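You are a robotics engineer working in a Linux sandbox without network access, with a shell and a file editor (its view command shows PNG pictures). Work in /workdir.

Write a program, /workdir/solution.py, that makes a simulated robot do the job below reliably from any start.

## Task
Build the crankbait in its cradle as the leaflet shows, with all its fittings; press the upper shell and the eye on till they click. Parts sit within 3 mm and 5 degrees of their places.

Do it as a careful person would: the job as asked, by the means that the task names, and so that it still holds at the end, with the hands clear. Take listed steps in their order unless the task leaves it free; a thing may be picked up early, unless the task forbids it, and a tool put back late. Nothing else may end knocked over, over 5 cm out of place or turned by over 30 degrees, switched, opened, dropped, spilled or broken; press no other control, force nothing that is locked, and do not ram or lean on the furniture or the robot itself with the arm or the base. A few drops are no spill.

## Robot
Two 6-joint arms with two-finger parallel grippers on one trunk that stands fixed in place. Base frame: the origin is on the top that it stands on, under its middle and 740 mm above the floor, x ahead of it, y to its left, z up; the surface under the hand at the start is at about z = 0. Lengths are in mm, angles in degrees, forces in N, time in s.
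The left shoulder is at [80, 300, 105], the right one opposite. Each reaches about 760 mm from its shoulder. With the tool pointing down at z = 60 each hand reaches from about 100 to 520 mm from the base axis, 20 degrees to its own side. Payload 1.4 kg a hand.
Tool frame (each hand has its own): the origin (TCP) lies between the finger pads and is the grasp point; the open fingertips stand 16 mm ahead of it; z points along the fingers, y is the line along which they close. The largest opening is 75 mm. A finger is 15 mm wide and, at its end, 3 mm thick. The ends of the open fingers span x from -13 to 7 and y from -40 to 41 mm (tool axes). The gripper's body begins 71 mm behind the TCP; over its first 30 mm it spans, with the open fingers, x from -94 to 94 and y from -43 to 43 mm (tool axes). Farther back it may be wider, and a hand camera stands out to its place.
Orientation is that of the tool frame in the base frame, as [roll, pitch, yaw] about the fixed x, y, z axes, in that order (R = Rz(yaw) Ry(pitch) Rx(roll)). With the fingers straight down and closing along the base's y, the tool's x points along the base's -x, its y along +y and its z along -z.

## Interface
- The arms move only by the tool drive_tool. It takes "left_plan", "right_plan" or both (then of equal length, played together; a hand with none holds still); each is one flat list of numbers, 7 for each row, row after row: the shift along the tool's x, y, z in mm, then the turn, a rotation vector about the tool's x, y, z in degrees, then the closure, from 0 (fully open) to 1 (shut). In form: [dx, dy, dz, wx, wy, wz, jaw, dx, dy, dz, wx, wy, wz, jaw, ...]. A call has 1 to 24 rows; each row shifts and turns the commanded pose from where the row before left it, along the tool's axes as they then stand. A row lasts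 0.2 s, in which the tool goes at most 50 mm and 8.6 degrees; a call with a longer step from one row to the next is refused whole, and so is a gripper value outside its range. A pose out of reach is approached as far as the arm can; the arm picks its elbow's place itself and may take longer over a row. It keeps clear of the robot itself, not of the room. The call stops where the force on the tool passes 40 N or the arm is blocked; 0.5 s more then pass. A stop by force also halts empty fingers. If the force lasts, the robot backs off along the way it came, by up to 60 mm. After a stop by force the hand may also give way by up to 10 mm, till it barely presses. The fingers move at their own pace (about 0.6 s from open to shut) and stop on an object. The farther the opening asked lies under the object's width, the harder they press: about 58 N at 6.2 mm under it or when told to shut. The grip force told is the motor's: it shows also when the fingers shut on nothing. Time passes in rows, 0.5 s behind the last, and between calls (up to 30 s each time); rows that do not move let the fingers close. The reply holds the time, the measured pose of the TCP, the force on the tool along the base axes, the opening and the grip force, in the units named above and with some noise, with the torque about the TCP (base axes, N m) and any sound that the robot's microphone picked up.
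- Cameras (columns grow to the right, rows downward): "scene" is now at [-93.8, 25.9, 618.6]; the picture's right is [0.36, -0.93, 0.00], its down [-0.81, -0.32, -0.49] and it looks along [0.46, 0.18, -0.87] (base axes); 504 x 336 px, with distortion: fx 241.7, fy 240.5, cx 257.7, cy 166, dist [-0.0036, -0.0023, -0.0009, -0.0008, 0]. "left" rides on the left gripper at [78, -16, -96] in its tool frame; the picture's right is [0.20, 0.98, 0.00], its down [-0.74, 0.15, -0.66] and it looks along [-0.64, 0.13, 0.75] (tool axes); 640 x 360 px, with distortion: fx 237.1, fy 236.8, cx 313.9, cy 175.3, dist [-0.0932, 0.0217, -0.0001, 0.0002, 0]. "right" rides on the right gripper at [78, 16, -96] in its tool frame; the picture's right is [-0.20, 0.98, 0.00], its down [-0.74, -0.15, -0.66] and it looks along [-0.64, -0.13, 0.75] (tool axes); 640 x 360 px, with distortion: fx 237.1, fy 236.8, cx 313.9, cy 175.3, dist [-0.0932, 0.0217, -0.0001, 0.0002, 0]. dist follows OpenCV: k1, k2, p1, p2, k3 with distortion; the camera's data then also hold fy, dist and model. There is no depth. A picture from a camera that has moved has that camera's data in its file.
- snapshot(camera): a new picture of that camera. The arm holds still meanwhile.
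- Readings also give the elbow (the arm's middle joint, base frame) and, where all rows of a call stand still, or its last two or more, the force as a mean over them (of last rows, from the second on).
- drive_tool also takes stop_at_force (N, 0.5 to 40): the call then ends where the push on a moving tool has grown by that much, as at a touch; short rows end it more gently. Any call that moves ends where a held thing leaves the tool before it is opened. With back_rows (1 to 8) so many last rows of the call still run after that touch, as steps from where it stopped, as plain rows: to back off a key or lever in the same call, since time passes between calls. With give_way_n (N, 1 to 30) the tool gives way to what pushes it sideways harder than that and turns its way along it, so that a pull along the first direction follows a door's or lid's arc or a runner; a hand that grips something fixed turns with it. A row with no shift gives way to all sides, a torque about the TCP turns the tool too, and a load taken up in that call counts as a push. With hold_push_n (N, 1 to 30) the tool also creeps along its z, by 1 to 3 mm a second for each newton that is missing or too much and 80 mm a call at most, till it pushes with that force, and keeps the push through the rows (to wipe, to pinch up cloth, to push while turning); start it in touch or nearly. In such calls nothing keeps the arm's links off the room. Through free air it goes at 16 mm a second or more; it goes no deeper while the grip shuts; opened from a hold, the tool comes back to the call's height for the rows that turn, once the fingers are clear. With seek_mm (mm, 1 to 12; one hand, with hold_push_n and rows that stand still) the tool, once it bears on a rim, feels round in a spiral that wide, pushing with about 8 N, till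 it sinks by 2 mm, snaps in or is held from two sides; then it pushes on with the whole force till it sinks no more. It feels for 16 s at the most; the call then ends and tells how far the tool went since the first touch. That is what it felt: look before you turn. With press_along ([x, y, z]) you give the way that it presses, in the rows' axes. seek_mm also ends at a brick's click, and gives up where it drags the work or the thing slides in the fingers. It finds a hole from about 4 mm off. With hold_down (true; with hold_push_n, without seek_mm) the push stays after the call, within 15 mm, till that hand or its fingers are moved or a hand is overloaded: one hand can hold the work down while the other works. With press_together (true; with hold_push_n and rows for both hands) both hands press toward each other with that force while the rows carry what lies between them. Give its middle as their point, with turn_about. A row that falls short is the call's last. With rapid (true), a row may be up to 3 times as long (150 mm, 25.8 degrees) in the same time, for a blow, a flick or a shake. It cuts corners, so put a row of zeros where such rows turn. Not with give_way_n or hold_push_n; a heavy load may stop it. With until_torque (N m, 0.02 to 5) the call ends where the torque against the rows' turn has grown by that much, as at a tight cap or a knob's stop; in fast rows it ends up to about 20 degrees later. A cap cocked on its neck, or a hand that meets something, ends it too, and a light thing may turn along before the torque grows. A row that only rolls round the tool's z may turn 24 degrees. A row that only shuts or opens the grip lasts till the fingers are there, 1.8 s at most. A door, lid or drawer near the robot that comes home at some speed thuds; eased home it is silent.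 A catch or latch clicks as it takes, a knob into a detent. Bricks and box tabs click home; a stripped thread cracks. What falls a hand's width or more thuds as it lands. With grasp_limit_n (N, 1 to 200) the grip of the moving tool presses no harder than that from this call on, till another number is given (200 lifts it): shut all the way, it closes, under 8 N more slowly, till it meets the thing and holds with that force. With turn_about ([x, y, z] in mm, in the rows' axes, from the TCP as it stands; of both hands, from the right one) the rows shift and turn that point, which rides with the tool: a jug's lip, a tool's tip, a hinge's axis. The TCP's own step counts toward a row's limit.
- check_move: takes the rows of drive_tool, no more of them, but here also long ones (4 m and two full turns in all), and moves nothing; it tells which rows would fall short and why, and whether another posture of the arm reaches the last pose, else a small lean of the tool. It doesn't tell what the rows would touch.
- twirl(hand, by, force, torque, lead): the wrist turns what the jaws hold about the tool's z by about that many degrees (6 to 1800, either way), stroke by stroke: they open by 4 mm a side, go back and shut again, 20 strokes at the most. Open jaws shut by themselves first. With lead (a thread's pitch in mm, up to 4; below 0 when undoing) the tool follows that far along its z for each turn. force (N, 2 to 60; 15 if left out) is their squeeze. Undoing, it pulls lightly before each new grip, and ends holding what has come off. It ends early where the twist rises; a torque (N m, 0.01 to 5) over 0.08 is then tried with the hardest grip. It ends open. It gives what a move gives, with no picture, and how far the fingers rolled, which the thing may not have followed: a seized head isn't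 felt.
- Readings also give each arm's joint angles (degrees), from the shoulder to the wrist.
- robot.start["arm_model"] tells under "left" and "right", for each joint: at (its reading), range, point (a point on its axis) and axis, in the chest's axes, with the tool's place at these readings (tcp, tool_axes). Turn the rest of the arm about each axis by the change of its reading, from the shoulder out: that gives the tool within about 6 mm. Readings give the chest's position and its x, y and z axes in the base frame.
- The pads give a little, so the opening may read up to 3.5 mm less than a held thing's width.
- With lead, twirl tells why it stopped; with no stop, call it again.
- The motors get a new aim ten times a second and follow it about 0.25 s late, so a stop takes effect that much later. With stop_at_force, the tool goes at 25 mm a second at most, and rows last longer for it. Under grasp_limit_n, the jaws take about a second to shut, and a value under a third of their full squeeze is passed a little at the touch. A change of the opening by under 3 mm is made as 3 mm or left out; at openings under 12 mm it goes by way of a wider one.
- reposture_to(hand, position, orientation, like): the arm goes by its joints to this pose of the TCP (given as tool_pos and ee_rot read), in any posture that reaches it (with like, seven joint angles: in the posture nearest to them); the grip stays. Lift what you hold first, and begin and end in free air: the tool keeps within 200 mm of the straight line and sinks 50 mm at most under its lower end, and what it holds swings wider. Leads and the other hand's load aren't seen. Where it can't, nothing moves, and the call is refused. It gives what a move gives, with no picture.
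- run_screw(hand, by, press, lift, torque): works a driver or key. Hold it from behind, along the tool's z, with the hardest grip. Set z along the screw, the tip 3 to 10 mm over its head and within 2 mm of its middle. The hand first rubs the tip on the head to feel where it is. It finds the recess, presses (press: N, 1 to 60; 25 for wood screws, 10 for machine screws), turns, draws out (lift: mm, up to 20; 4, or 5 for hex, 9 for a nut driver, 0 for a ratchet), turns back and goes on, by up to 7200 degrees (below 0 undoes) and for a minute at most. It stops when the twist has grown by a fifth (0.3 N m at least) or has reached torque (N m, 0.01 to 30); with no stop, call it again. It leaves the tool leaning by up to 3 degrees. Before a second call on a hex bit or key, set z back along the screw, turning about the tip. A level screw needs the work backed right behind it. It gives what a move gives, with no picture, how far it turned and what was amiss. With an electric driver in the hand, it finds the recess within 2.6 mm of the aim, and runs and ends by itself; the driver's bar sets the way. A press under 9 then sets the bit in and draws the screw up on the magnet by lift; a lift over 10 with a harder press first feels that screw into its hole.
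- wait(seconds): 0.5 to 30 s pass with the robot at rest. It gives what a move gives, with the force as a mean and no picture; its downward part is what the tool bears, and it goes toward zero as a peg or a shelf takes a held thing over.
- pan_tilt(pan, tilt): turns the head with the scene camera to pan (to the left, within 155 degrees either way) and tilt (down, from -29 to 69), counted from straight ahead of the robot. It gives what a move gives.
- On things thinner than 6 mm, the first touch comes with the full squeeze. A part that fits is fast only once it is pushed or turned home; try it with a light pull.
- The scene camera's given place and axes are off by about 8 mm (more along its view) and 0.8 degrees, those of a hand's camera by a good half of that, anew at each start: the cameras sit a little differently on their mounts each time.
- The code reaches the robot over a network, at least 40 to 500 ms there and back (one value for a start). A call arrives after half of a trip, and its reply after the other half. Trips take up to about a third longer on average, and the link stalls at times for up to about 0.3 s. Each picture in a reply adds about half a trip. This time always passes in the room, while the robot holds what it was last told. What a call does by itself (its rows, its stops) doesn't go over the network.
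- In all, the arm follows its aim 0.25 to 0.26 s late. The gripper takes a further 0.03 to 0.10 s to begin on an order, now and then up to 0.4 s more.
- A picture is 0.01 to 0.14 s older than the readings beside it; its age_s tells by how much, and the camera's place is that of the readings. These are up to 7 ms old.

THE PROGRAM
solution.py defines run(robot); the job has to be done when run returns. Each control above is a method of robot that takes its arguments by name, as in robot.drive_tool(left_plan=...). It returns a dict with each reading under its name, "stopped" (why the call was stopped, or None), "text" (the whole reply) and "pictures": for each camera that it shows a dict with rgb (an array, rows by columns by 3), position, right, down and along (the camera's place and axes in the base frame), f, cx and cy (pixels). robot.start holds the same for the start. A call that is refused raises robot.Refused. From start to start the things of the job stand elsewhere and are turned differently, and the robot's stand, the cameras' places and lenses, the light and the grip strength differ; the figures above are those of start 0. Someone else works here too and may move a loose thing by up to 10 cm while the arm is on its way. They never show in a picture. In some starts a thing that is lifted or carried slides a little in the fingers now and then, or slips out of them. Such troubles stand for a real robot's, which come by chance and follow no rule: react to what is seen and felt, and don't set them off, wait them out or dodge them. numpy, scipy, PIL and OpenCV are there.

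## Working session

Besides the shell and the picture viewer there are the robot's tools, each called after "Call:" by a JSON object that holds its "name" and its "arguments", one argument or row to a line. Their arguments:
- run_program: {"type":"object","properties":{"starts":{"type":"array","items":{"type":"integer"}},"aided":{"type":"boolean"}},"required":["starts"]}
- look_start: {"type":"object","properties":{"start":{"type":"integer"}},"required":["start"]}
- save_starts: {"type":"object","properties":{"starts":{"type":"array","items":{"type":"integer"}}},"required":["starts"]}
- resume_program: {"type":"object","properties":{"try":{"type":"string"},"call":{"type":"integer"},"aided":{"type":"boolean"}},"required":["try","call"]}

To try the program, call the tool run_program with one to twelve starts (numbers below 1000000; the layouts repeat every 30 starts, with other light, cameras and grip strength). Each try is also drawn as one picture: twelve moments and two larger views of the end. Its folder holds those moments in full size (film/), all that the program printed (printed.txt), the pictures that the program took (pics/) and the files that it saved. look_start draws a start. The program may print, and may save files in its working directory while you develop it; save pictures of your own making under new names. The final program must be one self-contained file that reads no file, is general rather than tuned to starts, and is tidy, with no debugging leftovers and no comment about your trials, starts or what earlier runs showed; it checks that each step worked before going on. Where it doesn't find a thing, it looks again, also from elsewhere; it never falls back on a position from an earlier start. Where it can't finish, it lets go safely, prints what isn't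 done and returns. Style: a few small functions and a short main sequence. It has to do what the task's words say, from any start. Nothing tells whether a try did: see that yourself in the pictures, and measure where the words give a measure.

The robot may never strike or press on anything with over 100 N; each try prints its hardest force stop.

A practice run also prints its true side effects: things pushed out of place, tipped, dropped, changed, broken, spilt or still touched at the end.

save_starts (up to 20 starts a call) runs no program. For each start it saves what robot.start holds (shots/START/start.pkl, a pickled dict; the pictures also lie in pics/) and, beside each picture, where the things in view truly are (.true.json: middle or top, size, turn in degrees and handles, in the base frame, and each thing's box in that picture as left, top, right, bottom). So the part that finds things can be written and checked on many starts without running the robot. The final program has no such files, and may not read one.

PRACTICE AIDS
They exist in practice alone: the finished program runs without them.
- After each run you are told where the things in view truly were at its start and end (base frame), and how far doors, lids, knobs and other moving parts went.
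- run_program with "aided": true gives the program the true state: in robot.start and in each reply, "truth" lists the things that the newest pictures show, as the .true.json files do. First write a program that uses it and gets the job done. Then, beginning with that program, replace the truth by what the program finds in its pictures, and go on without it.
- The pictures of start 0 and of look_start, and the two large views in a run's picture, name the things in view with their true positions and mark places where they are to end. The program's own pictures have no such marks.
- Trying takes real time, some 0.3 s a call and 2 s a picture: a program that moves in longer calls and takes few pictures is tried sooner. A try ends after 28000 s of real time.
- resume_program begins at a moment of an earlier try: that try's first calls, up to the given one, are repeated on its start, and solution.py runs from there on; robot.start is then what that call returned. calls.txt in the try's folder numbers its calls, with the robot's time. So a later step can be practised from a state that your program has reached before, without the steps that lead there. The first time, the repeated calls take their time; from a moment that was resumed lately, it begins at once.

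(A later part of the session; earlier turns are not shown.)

```bash
cd /workdir && cat src/e_arm.py src/h_plan.py
```

```text
# ---------------------------------------------------------------- the arms

DOWN = turn(y=180)
FENCE = 485  # how far out the right hand may go, unless the board shows that the table goes on
JOINTS = [0, 1, 3, 4, 5, 6]
PARKED = np.array([-20, -20, 55, 55, 90, 0])
SLACK = np.array([.25, .7, .6, .5, .5, .5])
STIFFNESS = 1000 * np.radians([85, 85, 85, 9, 10, 10])
WIGGLE = np.outer([*np.linspace(2.1, .9, 10) * (-1) ** np.arange(10), 0], [.3, .7, -.55, .5, .55, .5])


def hand(x, y, z, yaw=0., lean=0.):
    """A tool pose with the fingers down, leaning toward the heading yaw."""
    return at(x, y, z, yaw) @ turn(y=-lean) @ DOWN


def clicked(reply):
    return any(sound in reply['text'].partition('heard')[2] for sound in ('click', 'snap'))


class Errors:
    """A Kalman filter for the gap between the arms' readings and the truth.

    For each arm it holds the joints' zeros and sag, the base's and the tool's
    offset, and a drift that holds only near the last posture. For each landmark
    it holds x, y and yaw.
    """
    ARM = np.array([1, 1.5, 1.5, 2.5, 2, 1.5, 0, 1, 1.5, 3, 3, 0, 3, 3, 3, .5, .7, .05,
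                    1, 1, 2, .5, .5, .5, .7, .7, .7, .2, .2, .2])

    def __init__(self):
        self.x, self.cov = np.zeros(0), np.zeros((0, 0))

    def add(self, values, sigmas):
        self.x, self.cov = np.r_[self.x, values], block_diag(self.cov, spread(*sigmas))
        return np.arange(len(self.x) - len(values), len(self.x))

    def fade(self, slots, kept, sigmas):
        scale = np.ones(len(self.x))
        scale[slots] = kept
        self.x, self.cov = self.x * scale, self.cov * np.outer(scale, scale)
        self.cov[slots, slots] += (1 - kept ** 2) * sigmas ** 2

    def learn(self, miss, slots, noise):
        """Takes in that miss(), which depends on these slots, should be zero, unless that is too unlikely."""
        def miss_at(x):
            self.x = x
            return miss()

        old, J = self.x, np.zeros((6, len(self.x)))
        now = miss_at(old)
        J[:, slots] = np.array([miss_at(old + d) - now for d in .01 * np.eye(len(old))[slots]]).T / .01
        firmness = np.linalg.inv(J @ self.cov @ J.T + noise)
        gain, x = self.cov @ J.T @ firmness, old
        for _ in range(3):
            surprise = miss_at(x) + J @ (old - x)
            x = old - gain @ surprise
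        likely = surprise @ firmness @ surprise < 80
        self.x, self.cov = (x, self.cov - gain @ J @ self.cov) if likely else (old, self.cov)
        return likely


class Mark:
    """The place of a landmark, kept in the filter."""

    def __init__(self, errors, T):
        self.errors, self.slots = errors, errors.add([*T[:2, 3], yaw_of(T)], [20, 20, 8])

    @property
    def T(self):
        x, y, yaw = self.errors.x[self.slots]
        return at(x, y, 0, yaw)


class Linkage:
    """An arm's joints. Angles and poses may come in stacks."""

    def __init__(self, model, chest):
        self.rest, self.range, axes, points = (np.array(model[key], float)[JOINTS]
                                               for key in ('at', 'range', 'axis', 'point'))
        self.axes, self.points = unit(axes), points + chest
        self.tool = frame(model['tool_axes'], np.add(model['tcp'], chest))
        self.twists = np.zeros((6, 4, 4))
        self.twists[:, :3, :3] = np.cross(np.eye(3), self.axes[:, None])
        self.twists[:, :3, 3] = np.cross(self.points, self.axes)
        base, shoulder, elbow, hinge, swivel, roll = self.points
        wrist = roll + self.axes[5] * ((swivel - roll) @ self.axes[5])
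        self.wrist = inv(self.tool) @ [*wrist, 1]
        self.shoulder = (shoulder - base)[2] + 1j * norm((shoulder - base)[:2])
        self.senses = np.sign(self.axes[range(6), [2, 1, 1, 1, 0, 2]])
        self.fence = FENCE if self.points[0, 1] < 0 else np.inf
        self.lengths = norm(elbow - shoulder), norm(hinge - elbow), norm(wrist - hinge)

    def chain(self, q):
        """The tool's pose, and each joint's axis and place."""
        a = np.radians(q - self.rest)[..., None, None]
        links = np.eye(4) + np.sin(a) * self.twists + (1 - np.cos(a)) * (self.twists @ self.twists)
        for j in range(1, 6):
            links[..., j, :, :] = links[..., j - 1, :, :] @ links[..., j, :, :]
        axes, points = ((links[..., :3, :3] @ v[..., None])[..., 0] for v in (self.axes, self.points))
        return links[..., 5, :, :] @ self.tool, axes, points + links[..., :3, 3]

    def pose(self, q, errors=None):
        """The tool's pose as it reads or, given the arm's errors, as it truly is."""
        T, axes, points = self.chain(q)
        if errors is None:
            return T
        lever = np.cross(axes, (T @ [-30, 0, -110, 1])[..., None, :3] - points)[..., 2] / 300
        bent = self.chain(q + errors[:6] + errors[6:12] * lever)[0]
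        return step(errors[12:18]) @ bent @ step(errors[18:24] + errors[24:])

    def strain(self, q, point, force):
        """How far the soft joints must be told past their place for a point of the tool to push with a force."""
        T, axes, points = self.chain(q)
        return np.cross(axes, (T @ [*point, 1])[..., None, :3] - points) @ force / STIFFNESS

    def bends(self, T):
        """The angles between the links for a pose, by the plain geometry of the arm."""
        wrist = (T @ self.wrist)[..., :3] - self.points[0]
        heading = np.arctan2(wrist[..., 1], wrist[..., 0])
        x, y, z = ((T[..., 0, k] + 1j * T[..., 1, k]) * np.exp(-1j * heading) for k in range(3))
        pitch = np.arctan2(-z.real, -T[..., 2, 2])
        upper, fore, drop = self.lengths
        reach = wrist[..., 2] + 1j * norm(wrist[..., :2], axis=-1) - self.shoulder + drop * np.exp(1j * pitch)
        elbow = np.arccos(np.clip((abs(reach) ** 2 - upper ** 2 - fore ** 2) / (2 * upper * fore), -1, 1))
        lift = np.angle(reach / (upper + fore * np.exp(1j * elbow)))
        swivel, roll = np.arctan2(z.imag, np.hypot(z.real, T[..., 2, 2])), np.arctan2(-x.imag, y.imag)
        return self.senses * np.degrees(np.stack([heading, lift, elbow, pitch - lift - elbow, swivel, roll], -1))

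    def solve(self, T, errors=None, rounds=5):
        """The angles for a pose, and the room that they have."""
        zero, aim = self.rest - self.bends(self.tool), T
        for _ in range(rounds):
            aim = aim @ np.linalg.solve(self.pose(zero + self.bends(aim), errors), T)
        q = zero + self.bends(aim)
        return q, self.room(q, aim)

    def room(self, q, T):
        """How many degrees a posture keeps from the limits, a stretched elbow, the fence and the robot itself."""
        side = np.array([1, np.sign(self.points[0, 1]), 1])
        wrist, grip, camera = ((T @ p)[..., :3] * side for p in (self.wrist, [-28, 0, -37, 1], [64, 0, -131, 1]))
        balls = [(grip, (60, 300, 46), 152), (camera, (60, 300, 75), 128), (grip, (20, -300, 60), 175),
                 (camera, (60, -300, 75), 128), (wrist, (30, -300), 155), (grip, (0, 0), 110), (camera, (0, 0), 62)]
        clear = [norm(point[..., :len(centre)] - centre, axis=-1) - radius for point, centre, radius in balls]
        clear += [self.fence - radius - point[..., 1] for point, radius in [(wrist, 60), (grip, 75), (camera, 45)]]
        clear += [norm(wrist[..., :2] - (60, 300), axis=-1) / 2 - 22, q[..., 2] - 25, 2 * (89 - q[..., 0])]
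        return np.minimum(np.minimum(q - self.range[:, 0], self.range[:, 1] - q).min(-1), np.min(clear, 0) / 2)


class Arm:
    """One arm, steered in its joints: q is where they read, aim where they are told to go."""

    def __init__(self, robot, side, errors):
        self.robot, self.side, self.errors = robot, side, errors
        self.links = Linkage(robot.start['arm_model'][side], robot.start['chest position'])
        self.slots = errors.add(0 * Errors.ARM, Errors.ARM)
        self.read(robot.start)
        self.aim, self.seen_at, self.trim, self.gape, self.load = self.q, self.q, np.zeros(6), 75, None
        self.mount = inv(self.links.pose(self.q)) @ Picture(robot.start['pictures'][side]).camera
        self.told_mount, self.told_sums = self.mount, np.c_[.02 * np.eye(6), np.zeros(6)]
        self.parked = self.adrift = False
        self.cast, self.clicks, self.gripping, self.snags = (0, 0), 0, 0., []

    def read(self, reply):
        T = at(*reply[self.side + '_tool_pos'])
        T[:3, :3] = Rotation.from_euler('xyz', reply[self.side + '_ee_rot'], degrees=True).as_matrix()
        self.q = self.links.solve(T)[0]
        self.opening = reply[self.side + '_opening']
        self.tangled = abs(np.array(reply[self.side + '_joint angles'])[JOINTS] - self.q).max() > 30

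    def pose(self, q):
        return self.links.pose(q, self.errors.x[self.slots])

    @property
    def T(self):
        return self.pose(self.q)

    def solve(self, T, rounds=4):
        return self.links.solve(T, self.errors.x[self.slots], rounds)

    def rows(self, path):
        """Rows that take the aim through these angles; steps that are too long are halved."""
        path, jaw = np.vstack([self.aim, *path]), np.clip(1 - self.gape / 75, 0, 1)
        while True:
            poses = self.links.pose(path)
            rows = np.array([[*unstep(inv(a) @ b), jaw] for a, b in zip(poses, poses[1:])])
            long = np.nonzero((norm(rows[:, :3], axis=1) > 45) | (norm(rows[:, 3:6], axis=1) > 8.3))[0]
            if not len(long):
                return rows
            path = np.insert(path, long + 1, (path[long] + path[long + 1]) / 2, axis=0)

    def play(self, path, **options):
        """Runs the joints through these angles; false if the arm was stopped."""
        path = np.clip(np.array(path) - self.trim, *(self.links.range + (.3, -.3)).T)
        rows, self.parked = self.rows(path), False
        for k in range(0, len(rows), 24):
            try:
                reply = self.robot.drive_tool(**{self.side + '_plan': rows[k:k + 24].ravel().tolist()}, **options)
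            except self.robot.Refused as refusal:
                self.aim = self.q
                raise Trouble(f'a move was refused ({refusal})') from refusal
            self.read(reply)
            self.clicks += clicked(reply)
            halted = reply['stopped'] or 'out of reach' in reply['text']
            self.aim, self.adrift = (self.q, True) if halted else (path[-1], self.adrift)
            self.snags += [path[-1]] * bool(halted)
            if self.load and (self.opening < self.gripping / 2 or 'left the tool' in str(reply['stopped'])):
                part, self.load = self.load, None
                part.put(at(z=12 - part.middle[2]) @ part.T)
                raise Trouble(f'the {part.name} slipped out')
            if halted:
                return False
        return True

    def reset_aim(self):
        """Tells the robot the aim outright. Rows count from its last command, and a stop of either arm shifts that."""
        aim = PARKED if self.tangled else self.aim
        T = self.links.pose(aim)
        angles = Rotation.from_matrix(T[:3, :3]).as_euler('xyz', degrees=True)
        with contextlib.suppress(self.robot.Refused):
            self.read(self.robot.reposture_to(hand=self.side, position=T[:3, 3].tolist(), orientation=angles.tolist(),
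                                              like=np.insert(aim, 2, 0).tolist()))
            self.aim, self.trim, self.adrift = aim, np.zeros(6), False

    def line(self, T, pace=12):
        """Angles along the straight way to a pose."""
        start = self.T
        way = unstep(inv(start) @ T)
        count = int(max(norm(way[:3]) / pace, norm(way[3:]) / 5)) + 1
        path, room = self.solve(np.array([start @ step(way * (k + 1) / count) for k in range(count)]))
        if room[-1] < -1.5:
            raise Trouble(f'the {self.side} arm does not reach there')
        return path

    def lead(self, path):
        """A path with each joint led by as much as its friction holds it back."""
        return path + SLACK * np.clip((path - np.vstack([self.q, path[:-1]])) * len(path) / .1, -1, 1)

    def move(self, T, pace=12):
        path = self.line(T, pace)
        return self.play([*self.lead(path), self.lead(path)[-1], path[-1]])

    def wiggle(self, T):
        """Goes to a pose with a dying wiggle of all joints, which gets past their friction; gives the joints' miss."""
        path = self.line(T)
        self.play([*self.lead(path), *(path[-1] + WIGGLE * self.links.senses)])
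        return self.q - path[-1]

    def settle(self, T):
        """Goes to a pose in free air exactly."""
        for _ in range(3):
            miss = np.clip(self.wiggle(T), -3, 3)
            self.trim = np.clip(self.trim + miss * np.where(abs(miss) > .45, .8, .3), -5, 5)
            if abs(miss).max() < .55:
                break

    def bear(self, point, *stages):
        """Goes through stages (pose, force, rows), while a point of the tool pushes with that force."""
        path, last = [], self.q
        for T, force, count in stages:
            q = self.line(T)[-1]
            q = q + self.links.strain(q, point, force)
            path.extend(np.linspace(last, q, count + 1)[1:])
            last = q
        return self.play(self.lead(np.array(path)))

    def set_jaws(self, opening, force=200):
        self.gape = opening
        self.play([self.aim + self.trim], grasp_limit_n=force)

    def snapshot(self):
        """A picture. The joints creep, so they are read anew from the camera's told place, less its steady offset."""
        reply = self.robot.snapshot(camera=self.side)
        self.clicks += clicked(reply)
        picture = Picture(reply['pictures'][self.side], cast=self.cast)
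        told, read = picture.camera @ inv(self.told_mount), self.links.pose(self.q)
        axes = np.c_[np.eye(3), read[:3, :3]]
        self.told_sums += axes.T @ np.c_[axes, (told - read)[:3, 3]]
        told[:3, 3] -= axes @ np.linalg.solve(self.told_sums[:, :6], self.told_sums[:, 6])
        picture.arm, picture.q = self, self.links.solve(told)[0]
        self.errors.fade(self.slots[24:], .8 * np.exp(-norm(picture.q - self.seen_at) / 25), Errors.ARM[24:])
        self.q = self.seen_at = picture.q
        return picture


# ---------------------------------------------------------------- planning

GAP, HOVER = 6, 36


def hand_cloud():
    """Points on the hand with its fingers shut, and the way that each goes as they open."""
    finger = [(x, y, z) for z in (16, 13, 10, 6, 2, -3, -9, -16, -23, -30, -38)
              for x in np.linspace(7, np.interp(z, [-46, -30, -9, 16], [-70, -47, -27, -4.5]), 5)
              for y in np.linspace(0, GAP + np.interp(z, [-46, -30, -9, 16], [30, 16.2, 7.7, 2.8]), 3)]
    body = [*itertools.product(np.linspace(-90, 7, 9), np.linspace(-52, 52, 9), [-46]),
            *itertools.product((62, 78, 94), (-32, 0, 32), (-80, -112)),
            *np.vstack([level(circle(-44, 0, 42, 8), z) for z in (-100, -150, -200, -250)])]
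    return (np.vstack([finger, np.multiply(finger, (1, -1, 1)), body]),
            np.repeat([(0, .5, 0), (0, -.5, 0), (0, 0, 0)], [len(finger), len(finger), len(body)], axis=0))


HAND, SPREAD = hand_cloud()


def cloud(arm):
    """Points on a hand and on what it holds, in the tool frame."""
    points = HAND + (arm.opening - 2 * GAP * (not arm.load)) * SPREAD
    return np.vstack([points, moved(arm.load.offset, arm.load.shape.corners)]) if arm.load else points


def sunk(maps, tools, clouds):
    """How deep the points that ride on each tool pose lie under each height map."""
    points = clouds @ tools[:, :3, :3].swapaxes(1, 2) + tools[:, None, :3, 3]
    k = cells(points)
    return [(heights[k] - points[..., 2]).max(1) for heights in maps]


def effort(arm, tools, widths, ground, hover=HOVER, slack=0):
    """How awkward each tool pose is; infinite where it cannot be had, even with some slack."""
    shape, widths = tools.shape[:-2], np.broadcast_to(widths, tools.shape[:-2]).ravel()
    tools = tools.reshape(-1, 4, 4)
    cost = np.full(len(tools), np.inf)
    likely = np.nonzero((arm.links.solve(tools, rounds=0)[1] > -8) & (tools[:, 2, 2] < -.5))[0]
    for k in np.array_split(likely, len(likely) // 400 + 1):
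        q, room = arm.solve(tools[k], 2)
        room = np.minimum(room - 2.5, arm.solve(at(z=hover) @ tools[k], 2)[1]) if hover else room - 2.5
        hard, soft = sunk(ground, tools[k], HAND + widths[k, None, None] * SPREAD)
        steep = np.maximum(-tools[k, 2, :3] @ unit(np.array([-78, 0, 112])), .2)
        awkward = np.minimum(1 / steep ** 2 - 1, 7) + 4 * (1 + tools[k, 2, 2])
        tight = np.maximum([(8 - room) / 3, soft / 4, 2 * hard, (60 - q[:, 2]) / 3 * bool(hover)], 0).sum(0)
        snagged = sum(np.maximum(0, 6 - norm(q - snag, axis=1) / 5) for snag in arm.snags)
        cost[k] = np.where((room > -slack / 2) & (hard < .1 + slack), awkward + tight + snagged, np.inf)
    return cost.reshape(shape)


def free_stops(part, ground):
    """Poses for a part on the bare mat (spot, yaw), and how tight a place each is."""
    room = cv2.distanceTransform((ground[1] < 3).astype(np.uint8), cv2.DIST_L2, 5)
    spots = np.mgrid[130:460:30, -330:460:30].reshape(2, -1).T
    spots = spots[np.argsort(norm(spots - (200, 0), axis=1))]
    stops = np.array([at(*spot, -part.foot) for spot in spots])[:, None] @ [turn(z=yaw) for yaw in range(0, 360, 15)]
    corners = np.vstack(part.shape.solids)
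    body = np.vstack([corners, (corners + corners.mean(0)) / 2])
    room = room[cells(body @ stops[..., :3, :3].swapaxes(-1, -2) + stops[..., None, :3, 3])].min(-1)
    good = np.nonzero(room.max(1) > 12)[0][:36]
    return stops[good], np.where(room > 8, np.maximum(30 - room, 0) / 4, np.inf)[good]


def route(bench, part, aside=False):
    """A part's next move, to its seat or to a stop on the mat.

    Gives the arm, the grip, the poses in which to take and to leave the part, and whether that is its seat.
    """
    ground, holder = bench.ground(part), part.anchor if part.held else None
    grips = part.grips + ([Grip(inv(part.offset), holder.opening)] if holder else [])
    G, widths, extra = (np.array([getattr(grip, key) for grip in grips]) for key in ('T', 'width', 'cost'))

    def table(poses, wanted, slack=0):
        cost = np.full(poses.shape[:-2] + wanted.shape, np.inf)
        for a, (arm, k) in enumerate(zip(bench.arms, wanted)):
            cost[..., a, k] = effort(arm, poses[..., None, :, :] @ G[k], widths[k], ground, slack=slack) + extra[k] / 2
        return cost

    every = np.ones((2, len(grips)), bool)
    starts, ends = part.twins(part.T), part.twins(at(z=part.rise) @ part.goal)
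    take, give = table(starts, every & (not holder), 3 * (part.tries > 6)), table(ends, every)
    if holder:
        take[0, bench.arms.index(holder), -1] = 0
        give[..., -1] = table(ends, take[0] == 0, 4)[..., -1]
    if part.hook:
        entry = table(at(z=part.depth) @ ends @ part.hook.entry, every, 4)
        give = np.maximum(give, np.minimum(entry, give + 15))
    total = take.min(0) + give + 1000 * aside
    seats, bother = len(ends), 25 if part.shape is LIP else 7 if part.slug else 12
    if total.min() > bother + 2:
        stops, tight = free_stops(part, ground)
        onward = (table(stops, np.isfinite(give.min(0))) + give.min(0)).min((2, 3))
        onward = onward.min(1, keepdims=True) if part.round else onward
        onward = np.minimum(onward, 40 + norm(stops[..., :3, 3] - part.goal[:3, 3], axis=-1) / 20)
        askew = holder or starts[:, 2, 2].max() < .9
        for tilt in (0, -8, 8, -16, 16, 90, 104) if askew else (0,):
            trouble = bother + (tilt / 10) ** 2 + 40 * (0 < abs(tilt) < 90 and part.shape is LIP)
            if trouble > total.min():
                break
            leaning = turn(x=tilt) if part.shape is HANGER or part.shape is LIP and tilt >= 90 else turn(y=tilt)
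            leave = at(z=part.foot - moved(leaning, part.shape.corners)[:, 2].min()) @ stops @ leaning
            if tilt == 90:
                onward = np.minimum(table(leave, every & (G[:, 2, 2] < -.5)).min((2, 3)), 60)
            cost = take.min(0) + table(at(z=2) @ leave, np.isfinite(take.min(0)), 4 if holder else 2) + trouble
            total = np.concatenate([total, (cost + (onward + tight)[..., None, None]).reshape(-1, *every.shape)])
            ends = np.concatenate([ends, leave.reshape(-1, 4, 4)])
    if not np.isfinite(total.min()):
        raise Trouble(f'no hand can move the {part.name}')
    end, a, g = np.unravel_index(total.argmin(), total.shape)
    return bench.arms[a], grips[g], starts[take[:, a, g].argmin()], ends[end], end < seats


def swing(bench, arm, goal):
    """Takes an arm to joint angles, over what stands on the table."""
    if arm.parked or arm.adrift or abs(arm.trim).max() > 1.5:
        arm.reset_aim()
    start, ground, points = arm.aim + arm.trim, bench.ground()[1:], cloud(arm)
    s = np.linspace(0, 1, 41)[:, None]
    bump, options = np.minimum(1, 6 * np.minimum(s, 1 - s)), []
    for lift in (0, 3, 6, 10, 15, 22, 30, 40):
        path = start + (goal - start) * (np.clip(1.25 * s - .125, 0, 1) if lift else s) - bump * [0, lift, 0, 0, 0, 0]
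        path[:, 1] = np.maximum(path[:, 1], min(-50, start[1], goal[1]))
        poses = arm.pose(path)
        away = np.minimum(*(norm(poses[:, :2, 3] - end[:2, 3], axis=1) for end in poses[[0, -1]]))
        depth = sunk(ground, poses, points)[0] + np.minimum(8 + away / 2, 30)
        cramp = np.maximum(-arm.links.room(path, poses), 0).sum()
        options.append((np.maximum(depth, 0).sum() + 100 * cramp + lift, lift, path, poses))
    _, _, path, poses = min(options, key=lambda option: option[:2])
    hops = np.array([unstep(inv(a) @ b) for a, b in zip(poses, poses[1:])])
    pace = [norm(hops[:, :3], axis=1) / 38, norm(hops[:, 3:], axis=1) / 7.5, abs(np.diff(path[:, 0])) / 7]
    rows = np.r_[0, np.cumsum(np.max(pace, 0) + 1e-6)]
    marks = np.linspace(0, rows[-1], int(rows[-1]) + 2)[1:]
    if not arm.play(np.array([np.interp(marks, rows, angles) for angles in path.T]).T):
        raise Trouble(f'the {arm.side} arm was stopped on its way')


def park(bench, arm):
    if not arm.parked:
        swing(bench, arm, PARKED)
        arm.parked = True


def travel(bench, arm, T):
    """Takes a hand to a pose in free air, with the other one out of the way."""
    park(bench, bench.arms[arm is bench.arms[0]])
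    swing(bench, arm, arm.solve(T)[0])


def view(bench, point, distance, arms=None, shun=()):
    """Looks at a point from about a distance, and from another side than any of the eyes to shun."""
    ground, options = [bench.ground()[1] + margin for margin in (10, 50)], []
    turned = np.array([hand(0, 0, 0, yaw, lean) for yaw in range(0, 360, 15) for lean in range(-30, 56, 7)])
    for arm, farther, aside in itertools.product(arms or bench.arms, (1, .85, 1.25), (0, -.55, .55)):
        cameras, tools = turned @ arm.mount, turned.copy()
        rays = cameras[:, :3, :3] @ unit(np.array([aside, -.35, 1]))
        tools[:, :3, 3] = point - farther * distance * rays - cameras[:, :3, 3]
        cost = 3 * arm.parked + 8 * abs(farther - 1) + 3 * abs(aside) + 6 * (1 + rays[:, 2])
        cost += abs(arm.links.solve(tools, rounds=0)[0] - arm.q).max(1) / 100
        for eye in shun:
            apart = .4 if norm((eye - point)[:2]) < 1 else .85
            cost += 12 * np.maximum(0, 1 - norm(rays - unit(point - eye), axis=1) / apart)
        k = cost < min([option[0] for option in options], default=np.inf)
        if k.any():
            cost = cost[k] + effort(arm, tools[k], 75, ground, 0)
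            options.append((cost.min(), arm, tools[k][cost.argmin()]))
    cost, arm, T = min(options, key=lambda option: option[0])
    if not np.isfinite(cost):
        raise Trouble('no hand camera can look there')
    travel(bench, arm, T)
    return bench.look(arm)
```

```bash
cd /workdir && cat src/f_parts.py src/g_bench.py
```

```text
# ---------------------------------------------------------------- the parts and the ways to hold them

PAD, PADS = np.array([(7, -30), (7, 16), (-4.5, 16), (-47, -30)]), at(1, 0, 11)


class Grip:
    """A tool pose in a part's frame, and the part's width between the pads."""

    def __init__(self, T, width, cost=0.):
        self.T, self.width, self.cost = T, width, cost


def pinch(x, y, z, low, yaw, lean):
    """The tool pose with the pads on a point and the fingertips no lower than low."""
    corners = moved(hand(0, 0, 0, 0, lean), np.insert(PAD, 1, 0, axis=1))
    lowest = corners[:, 2].argmin()
    height = corners[:, 2] - corners[lowest, 2]
    near = np.interp(z - low, height[lowest::-1], corners[lowest::-1, 0])
    far = np.interp(z - low, height[lowest:], corners[lowest:, 0])
    return at(x, y, low, yaw) @ hand(-min((near + far) / 2, near + 8), 0, -corners[lowest, 2], 0, lean)


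def pinches(width, yaws, *holds, rest=np.eye(4), leans=range(-30, 41, 10)):
    """Grips at every lean for each hold (x, y, z, low, cost) on a part that lies in some pose of rest."""
    return [Grip(inv(rest) @ pinch(*hold, yaw, lean), width, cost) for *hold, cost in holds for yaw in yaws
            for lean in leans]


def shell_grips(z, *depths):
    return [grip for x in (-15, -30, 0, -45, 18, 38, 58)
            for grip in pinches(2 * half_width(x) + 1, (0, 180), *[(x, 0, z, low, cost + abs(x + 15) / 10)
                                                                   for low, cost in depths])]


def slug_grips(width):
    standing, lying = range(-65, 66, 5), (-110, -90, 90, 110)
    return [Grip(hand(0, 0, z, 0, lean) @ at(-1.25, 0, -13.5), width, cost)
            for z, leans, cost in [(15, standing, 0), (17.5, standing, 1), (14, lying, 4)] for lean in leans]


def hanger_grips():
    tipped = [Grip(hand(0, y, 1.25, yaw, lean) @ at(-1.25, 0, -13), 12.2, 6)
              for y in (-17.5, -20) for yaw in (90, -90) for lean in (-65, -50, -35, 35, 50, 65)]
    holds = [(0, y, 1.5, low, cost) for y, low, cost in [(-21.5, -2.5, 0), (-20, -2.5, 1), (-18.5, -2.5, 3)]]
    flush = [grip for lean in range(-30, 41, 10) for low in (-.6, .3)
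             for grip in pinches(12.2, (90, -90), (0, -17.8, 1.5, low, 4 + low + abs(lean) / 5), leans=[lean])]
    return pinches(12.2, (90, -90), *holds) + flush + tipped


def fin_grips():
    return pinches(44, (0, 180), (52, 0, 1.5, -2.5, 0), (52, 0, 1.5, -.6, 2), (52, 0, 1.5, .3, 4))


def lip_grips():
    """By its faces or, when it has fallen over, by its ends: leaning far enough to stand it up, or just to move it."""
    grips = pinches(2.8, (0, 180), (14, 0, 7, 2, 0), (29, 0, 4, -4, 1))
    for side in (1, -1):
        fallen = at(z=1.4) @ turn(x=90 * side)
        grips += pinches(48, [90 * side], (24, -1.5 * side, 1.4, .3, 20), rest=fallen, leans=(44, 47))
        grips += pinches(48, [90 * side], (24, 0, 1.4, .3, 20), rest=fallen, leans=(-20, 0, 20))
    return grips


def eye_grips():
    leans = -33, -20, 0, 20, 35, 45
    return (pinches(12, [0], (0, 0, 5.5, 2.8, 0), (0, 0, 6.5, 4.8, 5))
            + pinches(12, (0, 180), (0, 0, 6, 1.5, 5), rest=at(z=6) @ turn(y=90) @ at(z=-4.2), leans=leans)
            + pinches(12, [0], (0, 0, 4, .8, 5), rest=at(z=8) @ turn(x=180), leans=leans))


class Thing:
    """Something on the table. Its pose T, once known, may ride on an arm, a mark or another thing."""

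    def __init__(self, name, shape):
        self.name, self.whole, self.host, self.anchor, self.offset, self.seen = name, shape, None, None, None, False
        self.slug, self.shell = shape in (WEIGHT, RATTLE), shape in (LOWER, UPPER)
        self.round, self.small = self.slug or shape is EYE, np.ptp(shape.corners[:, 0]) < 100

    @property
    def shape(self):
        return self.whole if self.held else self.whole.sunk if self.inserted else self.whole.loose

    @property
    def known(self):
        return self.offset is not None and getattr(self.anchor, 'known', True)

    @property
    def held(self):
        return isinstance(self.anchor, Arm) or isinstance(self.anchor, Thing) and self.anchor.held

    @property
    def inserted(self):
        return self.host is not None and self.anchor is self.host

    @property
    def middle(self):
        return moved(self.T, self.shape.middle)

    @property
    def T(self):
        return self.offset if self.anchor is None else self.anchor.T @ self.offset

    def forget(self):
        self.anchor = self.offset = None

    def put(self, T, anchor=None):
        self.anchor, self.offset = anchor, T if anchor is None else inv(anchor.T) @ T


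class Hook:
    """How a part is hooked in: the corner that dips first, its tilt, from where it slides home, and how near."""

    def __init__(self, corner, tilt, start, leeway):
        self.corner, self.slide, self.leeway = corner, -np.r_[start, 0], leeway
        self.entry = at(*start) @ at(*corner) @ turn(*tilt) @ inv(at(*corner))


class Part(Thing):
    """A thing that goes to a seat on its host; it starts to engage at a depth over that seat."""

    def __init__(self, name, shape, host, seat, depth, grips, on_board=None, hook=None, spots=()):
        super().__init__(name, shape)
        self.host, self.seat, self.depth, self.grips = host, seat, depth, grips
        self.on_board, self.hook, self.spots = on_board, hook, spots
        self.foot, self.rise = shape.corners[:, 2].min(), 3 if self.slug else 2 if shape is EYE else 0
        self.placed = self.flat = self.balked = False
        self.grip, self.clicks, self.tries = None, 0, 0

    @property
    def goal(self):
        return self.host.T @ self.seat

    def doubt(self):
        """Takes the part to be in its seat, till a look has shown whether it is."""
        self.placed = False
        self.put(self.goal, self.host)

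    def twins(self, T):
        """The poses that look the same as this one."""
        turns = [turn(z=yaw) for yaw in range(0, 360, 15)] if self.round else [at()]
        flips = [at(), at(z=20 * self.slug) @ turn(x=180)] if self.slug or self.shape is LIP else [at()]
        return np.array([T @ flip @ spin for flip in flips for spin in turns])


def leaflet(cradle):
    """The parts in the order in which they go in."""
    lower = Part('lower shell', LOWER, cradle, at(z=24), 8, shell_grips(-3, (-8.5, 0), (-5, 3)))
    slugs = [Part(f'{name} {k % 2 + 1}', shape, lower, at(x, y, -10.5), 10.5, slug_grips(2 * radius - 1.2))
             for k, ((x, y, radius), (name, shape)) in
             enumerate(zip(POCKETS, 2 * [('weight', WEIGHT)] + 2 * [('rattle', RATTLE)]))]
    hangers = [Part(f'hanger {k + 1}', HANGER, lower, at(x, y, -3), 3, hanger_grips(), at(-66 + 50 * k, -52, 22.3),
                    Hook((8, 3, 0), (-11, 6), (-3, -2), 1.15)) for k, (x, y) in enumerate(RECESSES)]
    diving_lip = Part('lip', LIP, lower, SLIT @ at(1.2), 11, lip_grips(), at(-75, 6, 26),
                      Hook((0, 1.4, -10.8), (-11, -4), (3, -1.4), 3.5))
    tail_fin = Part('fin', FIN, lower, at(65, 0, -3), 3, fin_grips(), at(21, -60, 22),
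                    Hook((0, 6.5, 0), (-6, -11), (2, -3), 2.3))
    upper = Part('upper shell', UPPER, lower, at(.6), 10, shell_grips(6, (1.8, 0), (4.5, 3)),
                 spots=[(0, 0), (-42, 4), (50, 0)])
    return [lower, *slugs, *hangers, diving_lip, tail_fin, upper,
            Part('eye', EYE, upper, at(*SOCKET, 10), 4, eye_grips(), at(45, 10, 18), spots=3 * [(0, 0)])]


# ---------------------------------------------------------------- what is known of the table

CORNER, CELLS = np.array([-150, -750]), np.array([900, 1600])


def cells(points):
    k = np.clip((points[..., :2] - CORNER + .5).astype(int), 0, CELLS - 1)
    return k[..., 0], k[..., 1]


def heap(heights, solid):
    """Raises a height map to the top of a convex solid."""
    faces = np.unique(ConvexHull(solid).equations.round(5), axis=0)
    (x0, y0, _), (x1, y1, _) = np.floor(solid.min(0)), np.ceil(solid.max(0))
    grid = np.mgrid[x0:x1 + 1, y0:y1 + 1].reshape(2, -1).T
    meet = (.5 - grid @ faces[:, :2].T - faces[:, 3]) / (faces[:, 2] + 1e-7)
    top, bottom = meet[:, faces[:, 2] >= 0].min(1), meet[:, faces[:, 2] < 0].max(1)
    k = cells(grid[top > bottom])
    heights[k] = np.maximum(heights[k], top[top > bottom] - .5)


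class Bench:
    """The arms, and the things on the table as far as they are known."""

    def __init__(self, robot):
        self.robot, self.errors = robot, Errors()
        self.arms = [Arm(robot, side, self.errors) for side in ('left', 'right')]
        self.cradle, self.board = Thing('cradle', CRADLE), Thing('board', BOARD)
        self.parts = leaflet(self.cradle)
        self.things = [self.cradle, self.board, *self.parts]
        self.clutter, self.boards, self.bumps = None, None, np.full(CELLS, -1, np.float32)
        self.pictures, self.explained, self.surveyed = [], False, False

    @property
    def clicks(self):
        return sum(arm.clicks for arm in self.arms)

    def snapped(self, part):
        """Whether a part that has to be pressed on has clicked since it was taken up."""
        return bool(part.spots and part.grip) and self.clicks > part.clicks

    @property
    def oriented(self):
        """Whether the last look showed the cradle or a shell in it."""
        return any(thing.seen for thing in self.things if thing is not self.board)

    def known(self):
        return [thing for thing in self.things if thing.known]

    def covered(self, thing):
        """Whether a thing is the lower shell, with the upper one on it or just over it."""
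        return thing.shape is LOWER and any(other.shape is UPPER and norm(other.middle - thing.middle) < 40
                                            for other in self.known())

    def solid(self, things=None, but=None):
        """A height map of these things, or of all that are known to lie on the table."""
        heights = np.full(CELLS, -1, np.float32)
        for thing in self.things if things is None else things:
            if thing.known and not thing.held and (but is None or but not in (thing, thing.anchor)):
                for solid in thing.shape.solids + thing.shape.supports:
                    heap(heights, moved(thing.T, solid))
        return heights

    def ground(self, but=None):
        """Two height maps: what a hand must not touch, and what it had better keep off."""
        heights = np.maximum(self.solid(but=but), self.bumps)
        return np.maximum([grown(heights, 1), grown(heights, 5) + 3], self.clutter)

    def floor(self, part):
        """A height map of what a part may lie on."""
        shells = [other for other in self.parts if other.shell and other.placed]
        heights = self.solid([self.cradle, self.board, *shells], part)
        return np.maximum(heights, 12 * self.boards.repeat(2, 0).repeat(2, 1))

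    def mark(self, thing, T):
        """Makes a level thing a landmark."""
        thing.anchor, thing.offset = Mark(self.errors, T), at(z=T[2, 3])

    def stage(self, picture, arm):
        """Tells a picture where its camera truly stood, and what may hide things in it."""
        picture.camera = arm.T @ arm.mount
        picture.screens = [(shape(arm.opening), arm.T, 1) for shape in (fingers, palm)]
        picture.screens += [(thing.shape, thing.T, -1 if thing.shell else .5) for thing in self.known()]

    def sight(self, arm, picture, thing):
        """Learns from how a landmark shows; false if it does not show."""
        self.errors.cov[thing.anchor.slots, thing.anchor.slots] += (.05, .05, .02) if thing in self.parts else .005
        if norm(thing.T[:3, 3] - picture.eye) > 520 or len(picture.edges(thing.shape, thing.T)[0]) < 70:
            return False
        loose = spread(10, 10, 10, 4, 4, 4)
        found = locate(picture, thing.shape, [thing.T], loose, 6)
        if found.score < .6:
            found = locate(picture, thing.shape, [thing.T @ turn(z=yaw) for yaw in range(-8, 9, 2)], loose, 36)
        if found.score < .55 or found.count < 60:
            return False
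        shown = inv(found.T) @ picture.camera
        return self.errors.learn(lambda: unstep(shown @ inv(arm.T @ arm.mount) @ thing.T),
                                 np.r_[arm.slots, thing.anchor.slots],
                                 3 * found.cov + spread(.1, .1, .1, .1, .1, .05))

    def look(self, arm):
        """Takes a picture with a hand's camera and sets the arm's errors by the landmarks in it."""
        picture = arm.snapshot()
        for thing in self.things:
            thing.seen = False
            if isinstance(thing.anchor, Mark) and not self.covered(thing):
                self.stage(picture, arm)
                thing.seen = self.sight(arm, picture, thing)
        self.stage(picture, arm)
        return picture
```

```bash
cd /workdir && cat src/i_find.py
```

```text
# ---------------------------------------------------------------- finding the things

GRID = np.stack(np.mgrid[-150:750:2, -750:850:2], -1)
WORK = ((GRID > (30, -700)) & (GRID < (570, 690))).all(-1)
# How far a part may seem to be from its seat (sideways, in height, in tilt and in yaw), and the least score there.
LEEWAY = {LOWER: (2, 1.6, 3, 3, .5), WEIGHT: (2.5, 4, 20, 1, .8), RATTLE: (2.5, 4, 20, 1, .8),
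          HANGER: (1.4, 1.6, 7, 5, .62), LIP: (2.4, 1.8, 4.5, 4.5, .5), FIN: (1.8, 1.3, 3, 4, .5),
          UPPER: (2.5, 3.8, 3, 3, .42), EYE: (3, 4.8, 28, 1, .45)}


def from_above(picture, colour=COLOURS[0]):
    """Where on the grid, at the boards' height, a picture shows a colour or anything at all."""
    if picture.above is None:
        hue, points = picture.hues().copy(), np.dstack([GRID, np.full(WORK.shape, 12)])
        for shape, T, _ in picture.screens[:2]:
            for solid in shape.solids:
                cv2.fillConvexPoly(hue, cv2.convexHull(picture.pixels(moved(T, solid)).astype(np.int32)), (np.nan,) * 2)
        hue[[0, -1]] = hue[:, [0, -1]] = np.nan
        hue = np.nan_to_num(sample(hue, np.array([picture.pixels(row) for row in points])), nan=99)
        near = norm(points - picture.eye, axis=2) < 560
        picture.above = [np.packbits(near & within(hue, each), 1) for each in COLOURS]
    return np.unpackbits(picture.above[COLOURS.index(colour)], 1) > 0


def depth_in(mask):
    return 2 * np.minimum(cv2.distanceTransform(mask.astype(np.uint8), cv2.DIST_L2, 5), 1000)


def chart(bench):
    """Maps the clutter, once as it must be kept off and once with room to spare.

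    All that is neither mat nor known rises steeply, and the leaflet leans back from its long foot.
    """
    shown, mat, wood = masks = np.zeros((3, *WORK.shape), bool)
    for picture in bench.pictures:
        masks |= [from_above(picture, colour) for colour in COLOURS[:3]]
    bench.explained = bench.explained | (grown(bench.solid()[::2, ::2], 6) > 0)
    odd = ~(mat | wood | bench.explained)
    heights = np.minimum(3 * depth_in(odd), np.where(shown, 130, 70))
    foot = (cv2.blur(np.float32(odd), (61, 3)) > .8) & (GRID[..., 0] > 410)
    leaflet = cv2.dilate(np.uint8(np.maximum.accumulate(foot)), np.ones((5, 81)))
    bench.boards = grown(depth_in(wood & ~mat), 1) > 3
    shell_board = bench.boards & (grown(bench.solid([bench.board])[::2, ::2], 4) < 0)
    heights = np.maximum(heights, np.minimum(5.5 * np.cumsum(leaflet, 0), 380))
    bench.clutter = np.maximum([.8 * heights - 20, heights], np.where(shell_board, [[[10]], [[18]]], -1))
    bench.clutter = np.float32(bench.clutter).repeat(2, 1).repeat(2, 2)


def station(bench, part=None):
    """The zone that belongs to this job, or to a part of it; other work may lie farther along the table."""
    zone = WORK & (GRID[..., 1] > 80 - bench.arms[1].links.fence)
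    if bench.cradle.known:
        zone &= GRID[..., 1] < bench.cradle.T[1, 3] + 540
    if part and part.small and not part.grip and bench.board.known:
        zone &= norm(GRID - bench.board.T[:2, 3], axis=2) < 320
    return zone


def sharp(picture):
    return from_above(picture) & (norm(GRID - picture.eye[:2], axis=2) < 270)


def survey(bench, zone, pictures=()):
    """Looks from above at every spot of a zone that the pictures lack, and gives the new ones as they come."""
    unseen = zone & ~np.any([sharp(picture) for picture in pictures], axis=0)
    for arm in sorted(bench.arms, key=lambda arm: arm.parked):
        while (gaps := depth_in(unseen) * (GRID[..., 1] * arm.links.points[0, 1] > -5000)).max() > 14:
            point = GRID[np.unravel_index(gaps.argmax(), gaps.shape)]
            unseen &= norm(GRID - point, axis=2) > 40
            with contextlib.suppress(Trouble):
                picture = view(bench, np.r_[point, 0], 300, [arm])
                unseen &= ~sharp(picture)
                yield picture


def stencils(shape, yaw):
    """Two filters that average over a shape's outline from above, and over a band around it."""
    solids = [moved(turn(z=yaw), solid - shape.middle)[:, 1::-1] / 2 for solid in shape.solids + shape.supports]
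    half = int(abs(np.vstack(solids)).max()) + 9
    inside = np.zeros((2 * half + 1,) * 2, np.float32)
    for solid in solids:
        cv2.fillConvexPoly(inside, cv2.convexHull((solid + half + .5).astype(np.int32)), 1)
    around = grown(inside, 8) - grown(inside, 4)
    return inside / inside.sum(), around / around.sum()


def clues(bench, thing, pictures):
    """Where the pictures show a patch of a thing's colour and size on bare ground: points and yaws, best first."""
    others = [part for part in bench.parts if part is not thing and thing.host and not (part.placed and part.shell)]
    area = np.s_[50:400, 10:760]
    allowed = ((station(bench, thing) if thing.host else WORK) & (grown(bench.solid(others)[::2, ::2], 2) < 0))[area]
    cradle = (bench.solid([bench.cradle], thing)[::2, ::2][area] > 0) & (thing.shape.colour is not GREY)
    like, bare, total = np.zeros((3, *allowed.shape), np.float32)
    for picture in pictures:
        shown, mat, wood, patch = (from_above(picture, colour)[area] for colour in (*COLOURS[:3], thing.shape.colour))
        weight = shown / (((GRID[area] - picture.eye[:2]) ** 2 @ [1, 1]) / 200 ** 2 + 1) ** 2
        like += weight * patch
        bare += weight * ((mat | wood | cradle) & ~patch)
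        total += weight
    like, bare = like / (total + .01), (bare + .005) / (total + .01)
    yaws = [0] if thing.round else range(0, 180, 15)
    answers = np.array([cv2.filter2D(like, -1, inside) * cv2.filter2D(bare, -1, around) ** (4 if thing.small else 2)
                        for yaw in yaws for inside, around in [stencils(thing.shape, yaw)]])
    top = cv2.GaussianBlur(answers.max(0), (0, 0), 1)
    peaks = np.argwhere((top > .03) & (top == cv2.dilate(top, np.ones((9 if thing.small else 41,) * 2))) & allowed)
    return [(np.r_[GRID[area][i, j], 12], yaws[answers[:, i, j].argmax()])
            for i, j in sorted(peaks, key=lambda k: -top[tuple(k)])]


def stances(thing, yaw, uneven):
    """The ways in which a thing may lie at about a yaw, in one list for each side that it may rest on."""
    if thing.round:
        sides = [[at()], [turn(z=yaw) @ turn(y=90) for yaw in range(0, 180, 30)], [turn(x=180)]]
        return sides[:2] if thing.slug else sides
    flat, askew = [(0, 0)], [(0, 0), (14, 0), (-14, 0), (0, 7), (0, -7)]
    sides = {LOWER: [askew], UPPER: [askew], LIP: [flat, [(90, 0)]], FIN: [askew if uneven else flat],
             HANGER: [flat, [(40, 0), (-40, 0)]][:1 + uneven]}.get(thing.shape, [flat])
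    return [[turn(z=yaw + quarter + off) @ turn(*tilt) for quarter in range(0, 360, 90 if thing.shape is BOARD else 180)
             for off in (-6, 0, 6) for tilt in tilts] for tilts in sides]


def lying(thing, stance, floor, eye, point):
    """A thing's pose when it lies in a stance on the floor, behind a point as seen from an eye."""
    T = stance @ at(*-thing.shape.middle)
    rise = -moved(T, thing.shape.corners)[:, 2].min()
    for z in np.arange(40., -1, -2):
        middle = eye + (point - eye) * (z + rise - eye[2]) / (point[2] - eye[2])
        if floor[cells(middle)] > z - 1.5:
            break
    return at(*middle) @ T


def match(bench, thing, pictures, point, yaw):
    """The fits of a thing about a point, in the two pictures that show it best, unless another part is known there."""
    floor = bench.floor(thing) if isinstance(thing, Part) else np.zeros(CELLS)
    outline = moved(at(*point, yaw), 1.2 * (thing.shape.corners - thing.shape.middle))
    pictures = sorted(pictures, key=lambda picture: -picture.shows(outline).mean() ** 3 / norm(point - picture.eye))
    sigmas, reach = ((8, 8, 6, 3, 3, 12), 14) if thing.small else ((15, 15, 10, 8, 8, 8), 16)
    uneven = int(np.ptp(floor[cells(outline)]) > 8)
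    guesses = [(picture, [lying(thing, stance, floor, picture.eye, point) for stance in side])
               for picture in pictures[:2] for side in stances(thing, yaw, uneven)]
    fits = [locate(picture, thing.shape, poses, sigmas, reach) for picture, poses in guesses]
    others = [other.middle for other in bench.parts if other.known and other.small and other is not thing]
    return [found for found in fits if found.score > thing.shape.sure
            and not (thing.small and any(norm(moved(found.T, thing.shape.middle) - other) < 9 for other in others))]


def spot(bench, thing, pictures, tries=2):
    """The fits of a thing anywhere in the pictures."""
    return [found for clue in clues(bench, thing, pictures)[:tries] for found in match(bench, thing, pictures, *clue)]


def sightings(bench, part, picture):
    """The poses that a picture allows for a part: near the one it had or, if it is loose, elsewhere."""
    fits = [locate(picture, part.shape, [part.T], (5, 5, 5, 6, 6, 8), 16)]
    if best(fits).score < .9:
        fits += match(bench, part, [picture], part.middle, yaw_of(part.T))
        if best(fits).score < .62:
            fits += spot(bench, part, [picture])
    return [found for found in fits if found.score > max(part.shape.sure, best(fits).score - .25)]


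def confirm(picture, part, first):
    """How well a picture from another side bears out a fit."""
    cov = 2 * first.cov + spread(.7, .7, .7, .5, .5, .5)
    found = locate(picture, part.shape, [first.T], cov, 20 if part.small else 12)
    change = unstep(inv(first.T) @ found.T)
    found.score = np.sqrt(found.score * first.score) - change @ np.linalg.solve(cov, change) / 500
    return found


def examine(bench, part):
    """Fixes a loose part's pose from two sides; false if it is not in sight there."""
    eyes, fits, blank = [], [], 0
    while len(eyes) < 5 and blank < 2 + bool(fits):
        aim = part.middle
        picture = view(bench, aim, 150 if part.small else 210, shun=eyes[-2:])
        found = best(confirm(picture, part, first) for first in fits)
        if found.score > (.65 if part.slug or part.shape is HANGER else .5):
            part.put(found.T)
            return True
        eyes.append(picture.eye)
        new = sightings(bench, part, picture)
        fits, blank = [first for first in fits[-4:] if first.score > .55] + new, blank + (not new)
        if fits:
            part.put(best(fits).T)
        if norm(part.middle - aim) > 50:
            fits = []
    return False


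def seated(bench, part):
    """Whether two or more slanting views together show a part in its seat."""
    eyes, views = [part.middle + UP], []
    while len(views) < 3 and len(eyes) < 6:
        picture = view(bench, part.middle, 150 if part.small else 210, shun=eyes)
        eyes.append(picture.eye)
        if not bench.oriented:
            check_cradle(bench, picture.arm)
            continue
        views.append((picture, part.shape))
        if len(views) > 1:
            found = fit(views, part.goal, spread(1.5, 1.5, 2, 4, 4, 3))
            turned = inv(part.goal) @ found.T
            miss = moved(turned, part.shape.middle) - part.shape.middle
            off = [norm(miss[:2]), abs(miss[2]), tilt_of(turned), 0 if part.round else abs(yaw_of(turned))]
            if np.less(off, LEEWAY[part.whole][:4]).all() and found.score > LEEWAY[part.whole][4]:
                return True
    return False


def candidates(bench, part):
    """Poses in which to look for a part: the one it had, then those that a new survey shows."""
    if part.known:
        yield part.T
    part.forget()
    bench.pictures = []
    take_stock(bench)
    if part.on_board is not None and bench.board.known and not part.grip:
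        yield bench.board.T @ part.on_board
    fits = [best(match(bench, part, bench.pictures, *clue)) for clue in clues(bench, part, bench.pictures)[:6]]
    yield from [found.T for found in sorted(fits, key=lambda found: -found.score)[:3] if found.score]


def find(bench, part):
    """Makes sure where a part lies, and how."""
    for T in candidates(bench, part):
        part.put(T)
        if examine(bench, part):
            return chart(bench)
    for other in bench.parts:
        if other.whole is part.whole and other.anchor is None:
            other.forget()
    part.doubt()
    raise Trouble(f'the {part.name} is not to be found')


def level_off(bench, part):
    """If a part seems to rest flat on something, takes that to be exactly so."""
    T, middle, floor = part.T, part.middle, bench.floor(part)
    axis = T[:3, abs(T[2, :3]).argmax()]
    askew = np.degrees(np.cross(axis * np.sign(axis[2]), UP))
    T = at(*middle) @ turn(*askew) @ at(*-middle) @ T
    foot = moved(T, part.shape.corners)[:, 2].min()
    around = middle + level(circle(0, 0, 3 if part.whole is EYE else 12, 12), 0)
    under = np.r_[0, np.maximum(floor[cells(around)] - .3, 0).round()]
    rest = under[abs(under - foot).argmin()]
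    even = norm(askew) < (9 if part.round or part.shape is LIP else 3)
    part.flat = False
    if even and abs(rest - foot) < (6 if part.slug or part.shell else 3.5):
        part.put(at(z=rest - foot) @ T)
        part.flat = not part.shell


def landmark(bench, thing, pictures):
    """Looks for the cradle or the board in the pictures, and marks it if a closer look bears it out."""
    bare = .7 if bench.parts[0].anchor is thing else 1
    for clue in clues(bench, thing, pictures)[:2]:
        found = best(match(bench, thing, pictures, *clue))
        if found.score > .6 * bare:
            picture = view(bench, moved(found.T, thing.shape.middle), 250)
            found = best(spot(bench, thing, [picture]))
            if found.score > .75 * bare and (thing is bench.cradle
                                             or locate(picture, RINGS, [found.T], [1] * 6, 1).score > .6):
                bench.mark(thing, at(*found.T[:2, 3], 0, yaw_of(found.T)))
                bench.stage(picture, picture.arm)
                return bench.sight(picture.arm, picture, thing)
    return False


def find_cradle(bench):
    """Finds the cradle anew; the shells in it are then to be checked."""
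    shells = [part for part in bench.parts if part.shell and part.placed]
    for part in shells:
        part.doubt()
        part.placed = part is not shells[-1]
    middle = WORK & (abs(GRID[..., 1]) < 200) & (abs(GRID[..., 0] - 330) < 80)
    for picture in itertools.chain(survey(bench, middle), survey(bench, station(bench))):
        if landmark(bench, bench.cradle, [picture]):
            return
    raise Trouble('the cradle is not to be found')


def check_cradle(bench, arm):
    """Makes sure that the cradle stands where it stood."""
    view(bench, bench.cradle.middle, 250, [arm])
    if not bench.cradle.seen:
        if bench.surveyed:
            find_cradle(bench)
        raise Trouble('the cradle has been moved')


def take_stock(bench):
    """Looks over the whole table, and finds the board if it is not where it was."""
    pictures, going_on, board_seen = bench.pictures, bool(bench.pictures), False
    for _ in range(2):
        for picture in survey(bench, station(bench), pictures):
            pictures.append(picture)
            board_seen |= bench.board.seen
            if going_on:
                chart(bench)
        board_seen = board_seen or landmark(bench, bench.board, pictures)
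        if board_seen:
            bench.arms[1].links.fence = max(FENCE, 330 - bench.board.T[1, 3])
    for picture in pictures:
        picture.camera, picture.above = picture.arm.pose(picture.q) @ picture.arm.mount, None
    chart(bench)


def learn_errors(bench):
    """Learns the arms' errors afresh from how the cradle shows; the first arm looks again in case it was moved."""
    for arm in bench.arms:
        bench.errors.fade(arm.slots, 0, Errors.ARM)
    bench.board.forget()
    find_cradle(bench)
    first, second = sorted(bench.arms, key=lambda arm: arm.parked)
    bench.pictures = []
    for arm, distance in [(first, 300), (first, 170), (second, 300), (second, 220), (second, 170), (first, 220)]:
        with contextlib.suppress(Trouble):
            shun = [picture.eye for picture in bench.pictures[-1:]]
            bench.pictures.append(view(bench, bench.cradle.middle, distance, [arm], shun))
        if not bench.cradle.seen:
            check_cradle(bench, arm)
        chart(bench)


def get_bearings(bench):
    """Learns the arms' errors, then where everything lies."""
    bench.surveyed = False
    chart(bench)
    learn_errors(bench)
    take_stock(bench)
    for part in sorted(bench.parts, key=lambda part: (part.on_board is None, part.small)):
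        if part.grip:
            continue
        if part.on_board is not None and bench.board.known:
            part.anchor, part.offset, part.flat = bench.board, part.on_board, True
        elif (found := best(spot(bench, part, bench.pictures, 3 if part.small else 1))).score:
            part.put(found.T)
    chart(bench)
    bench.surveyed = True
```

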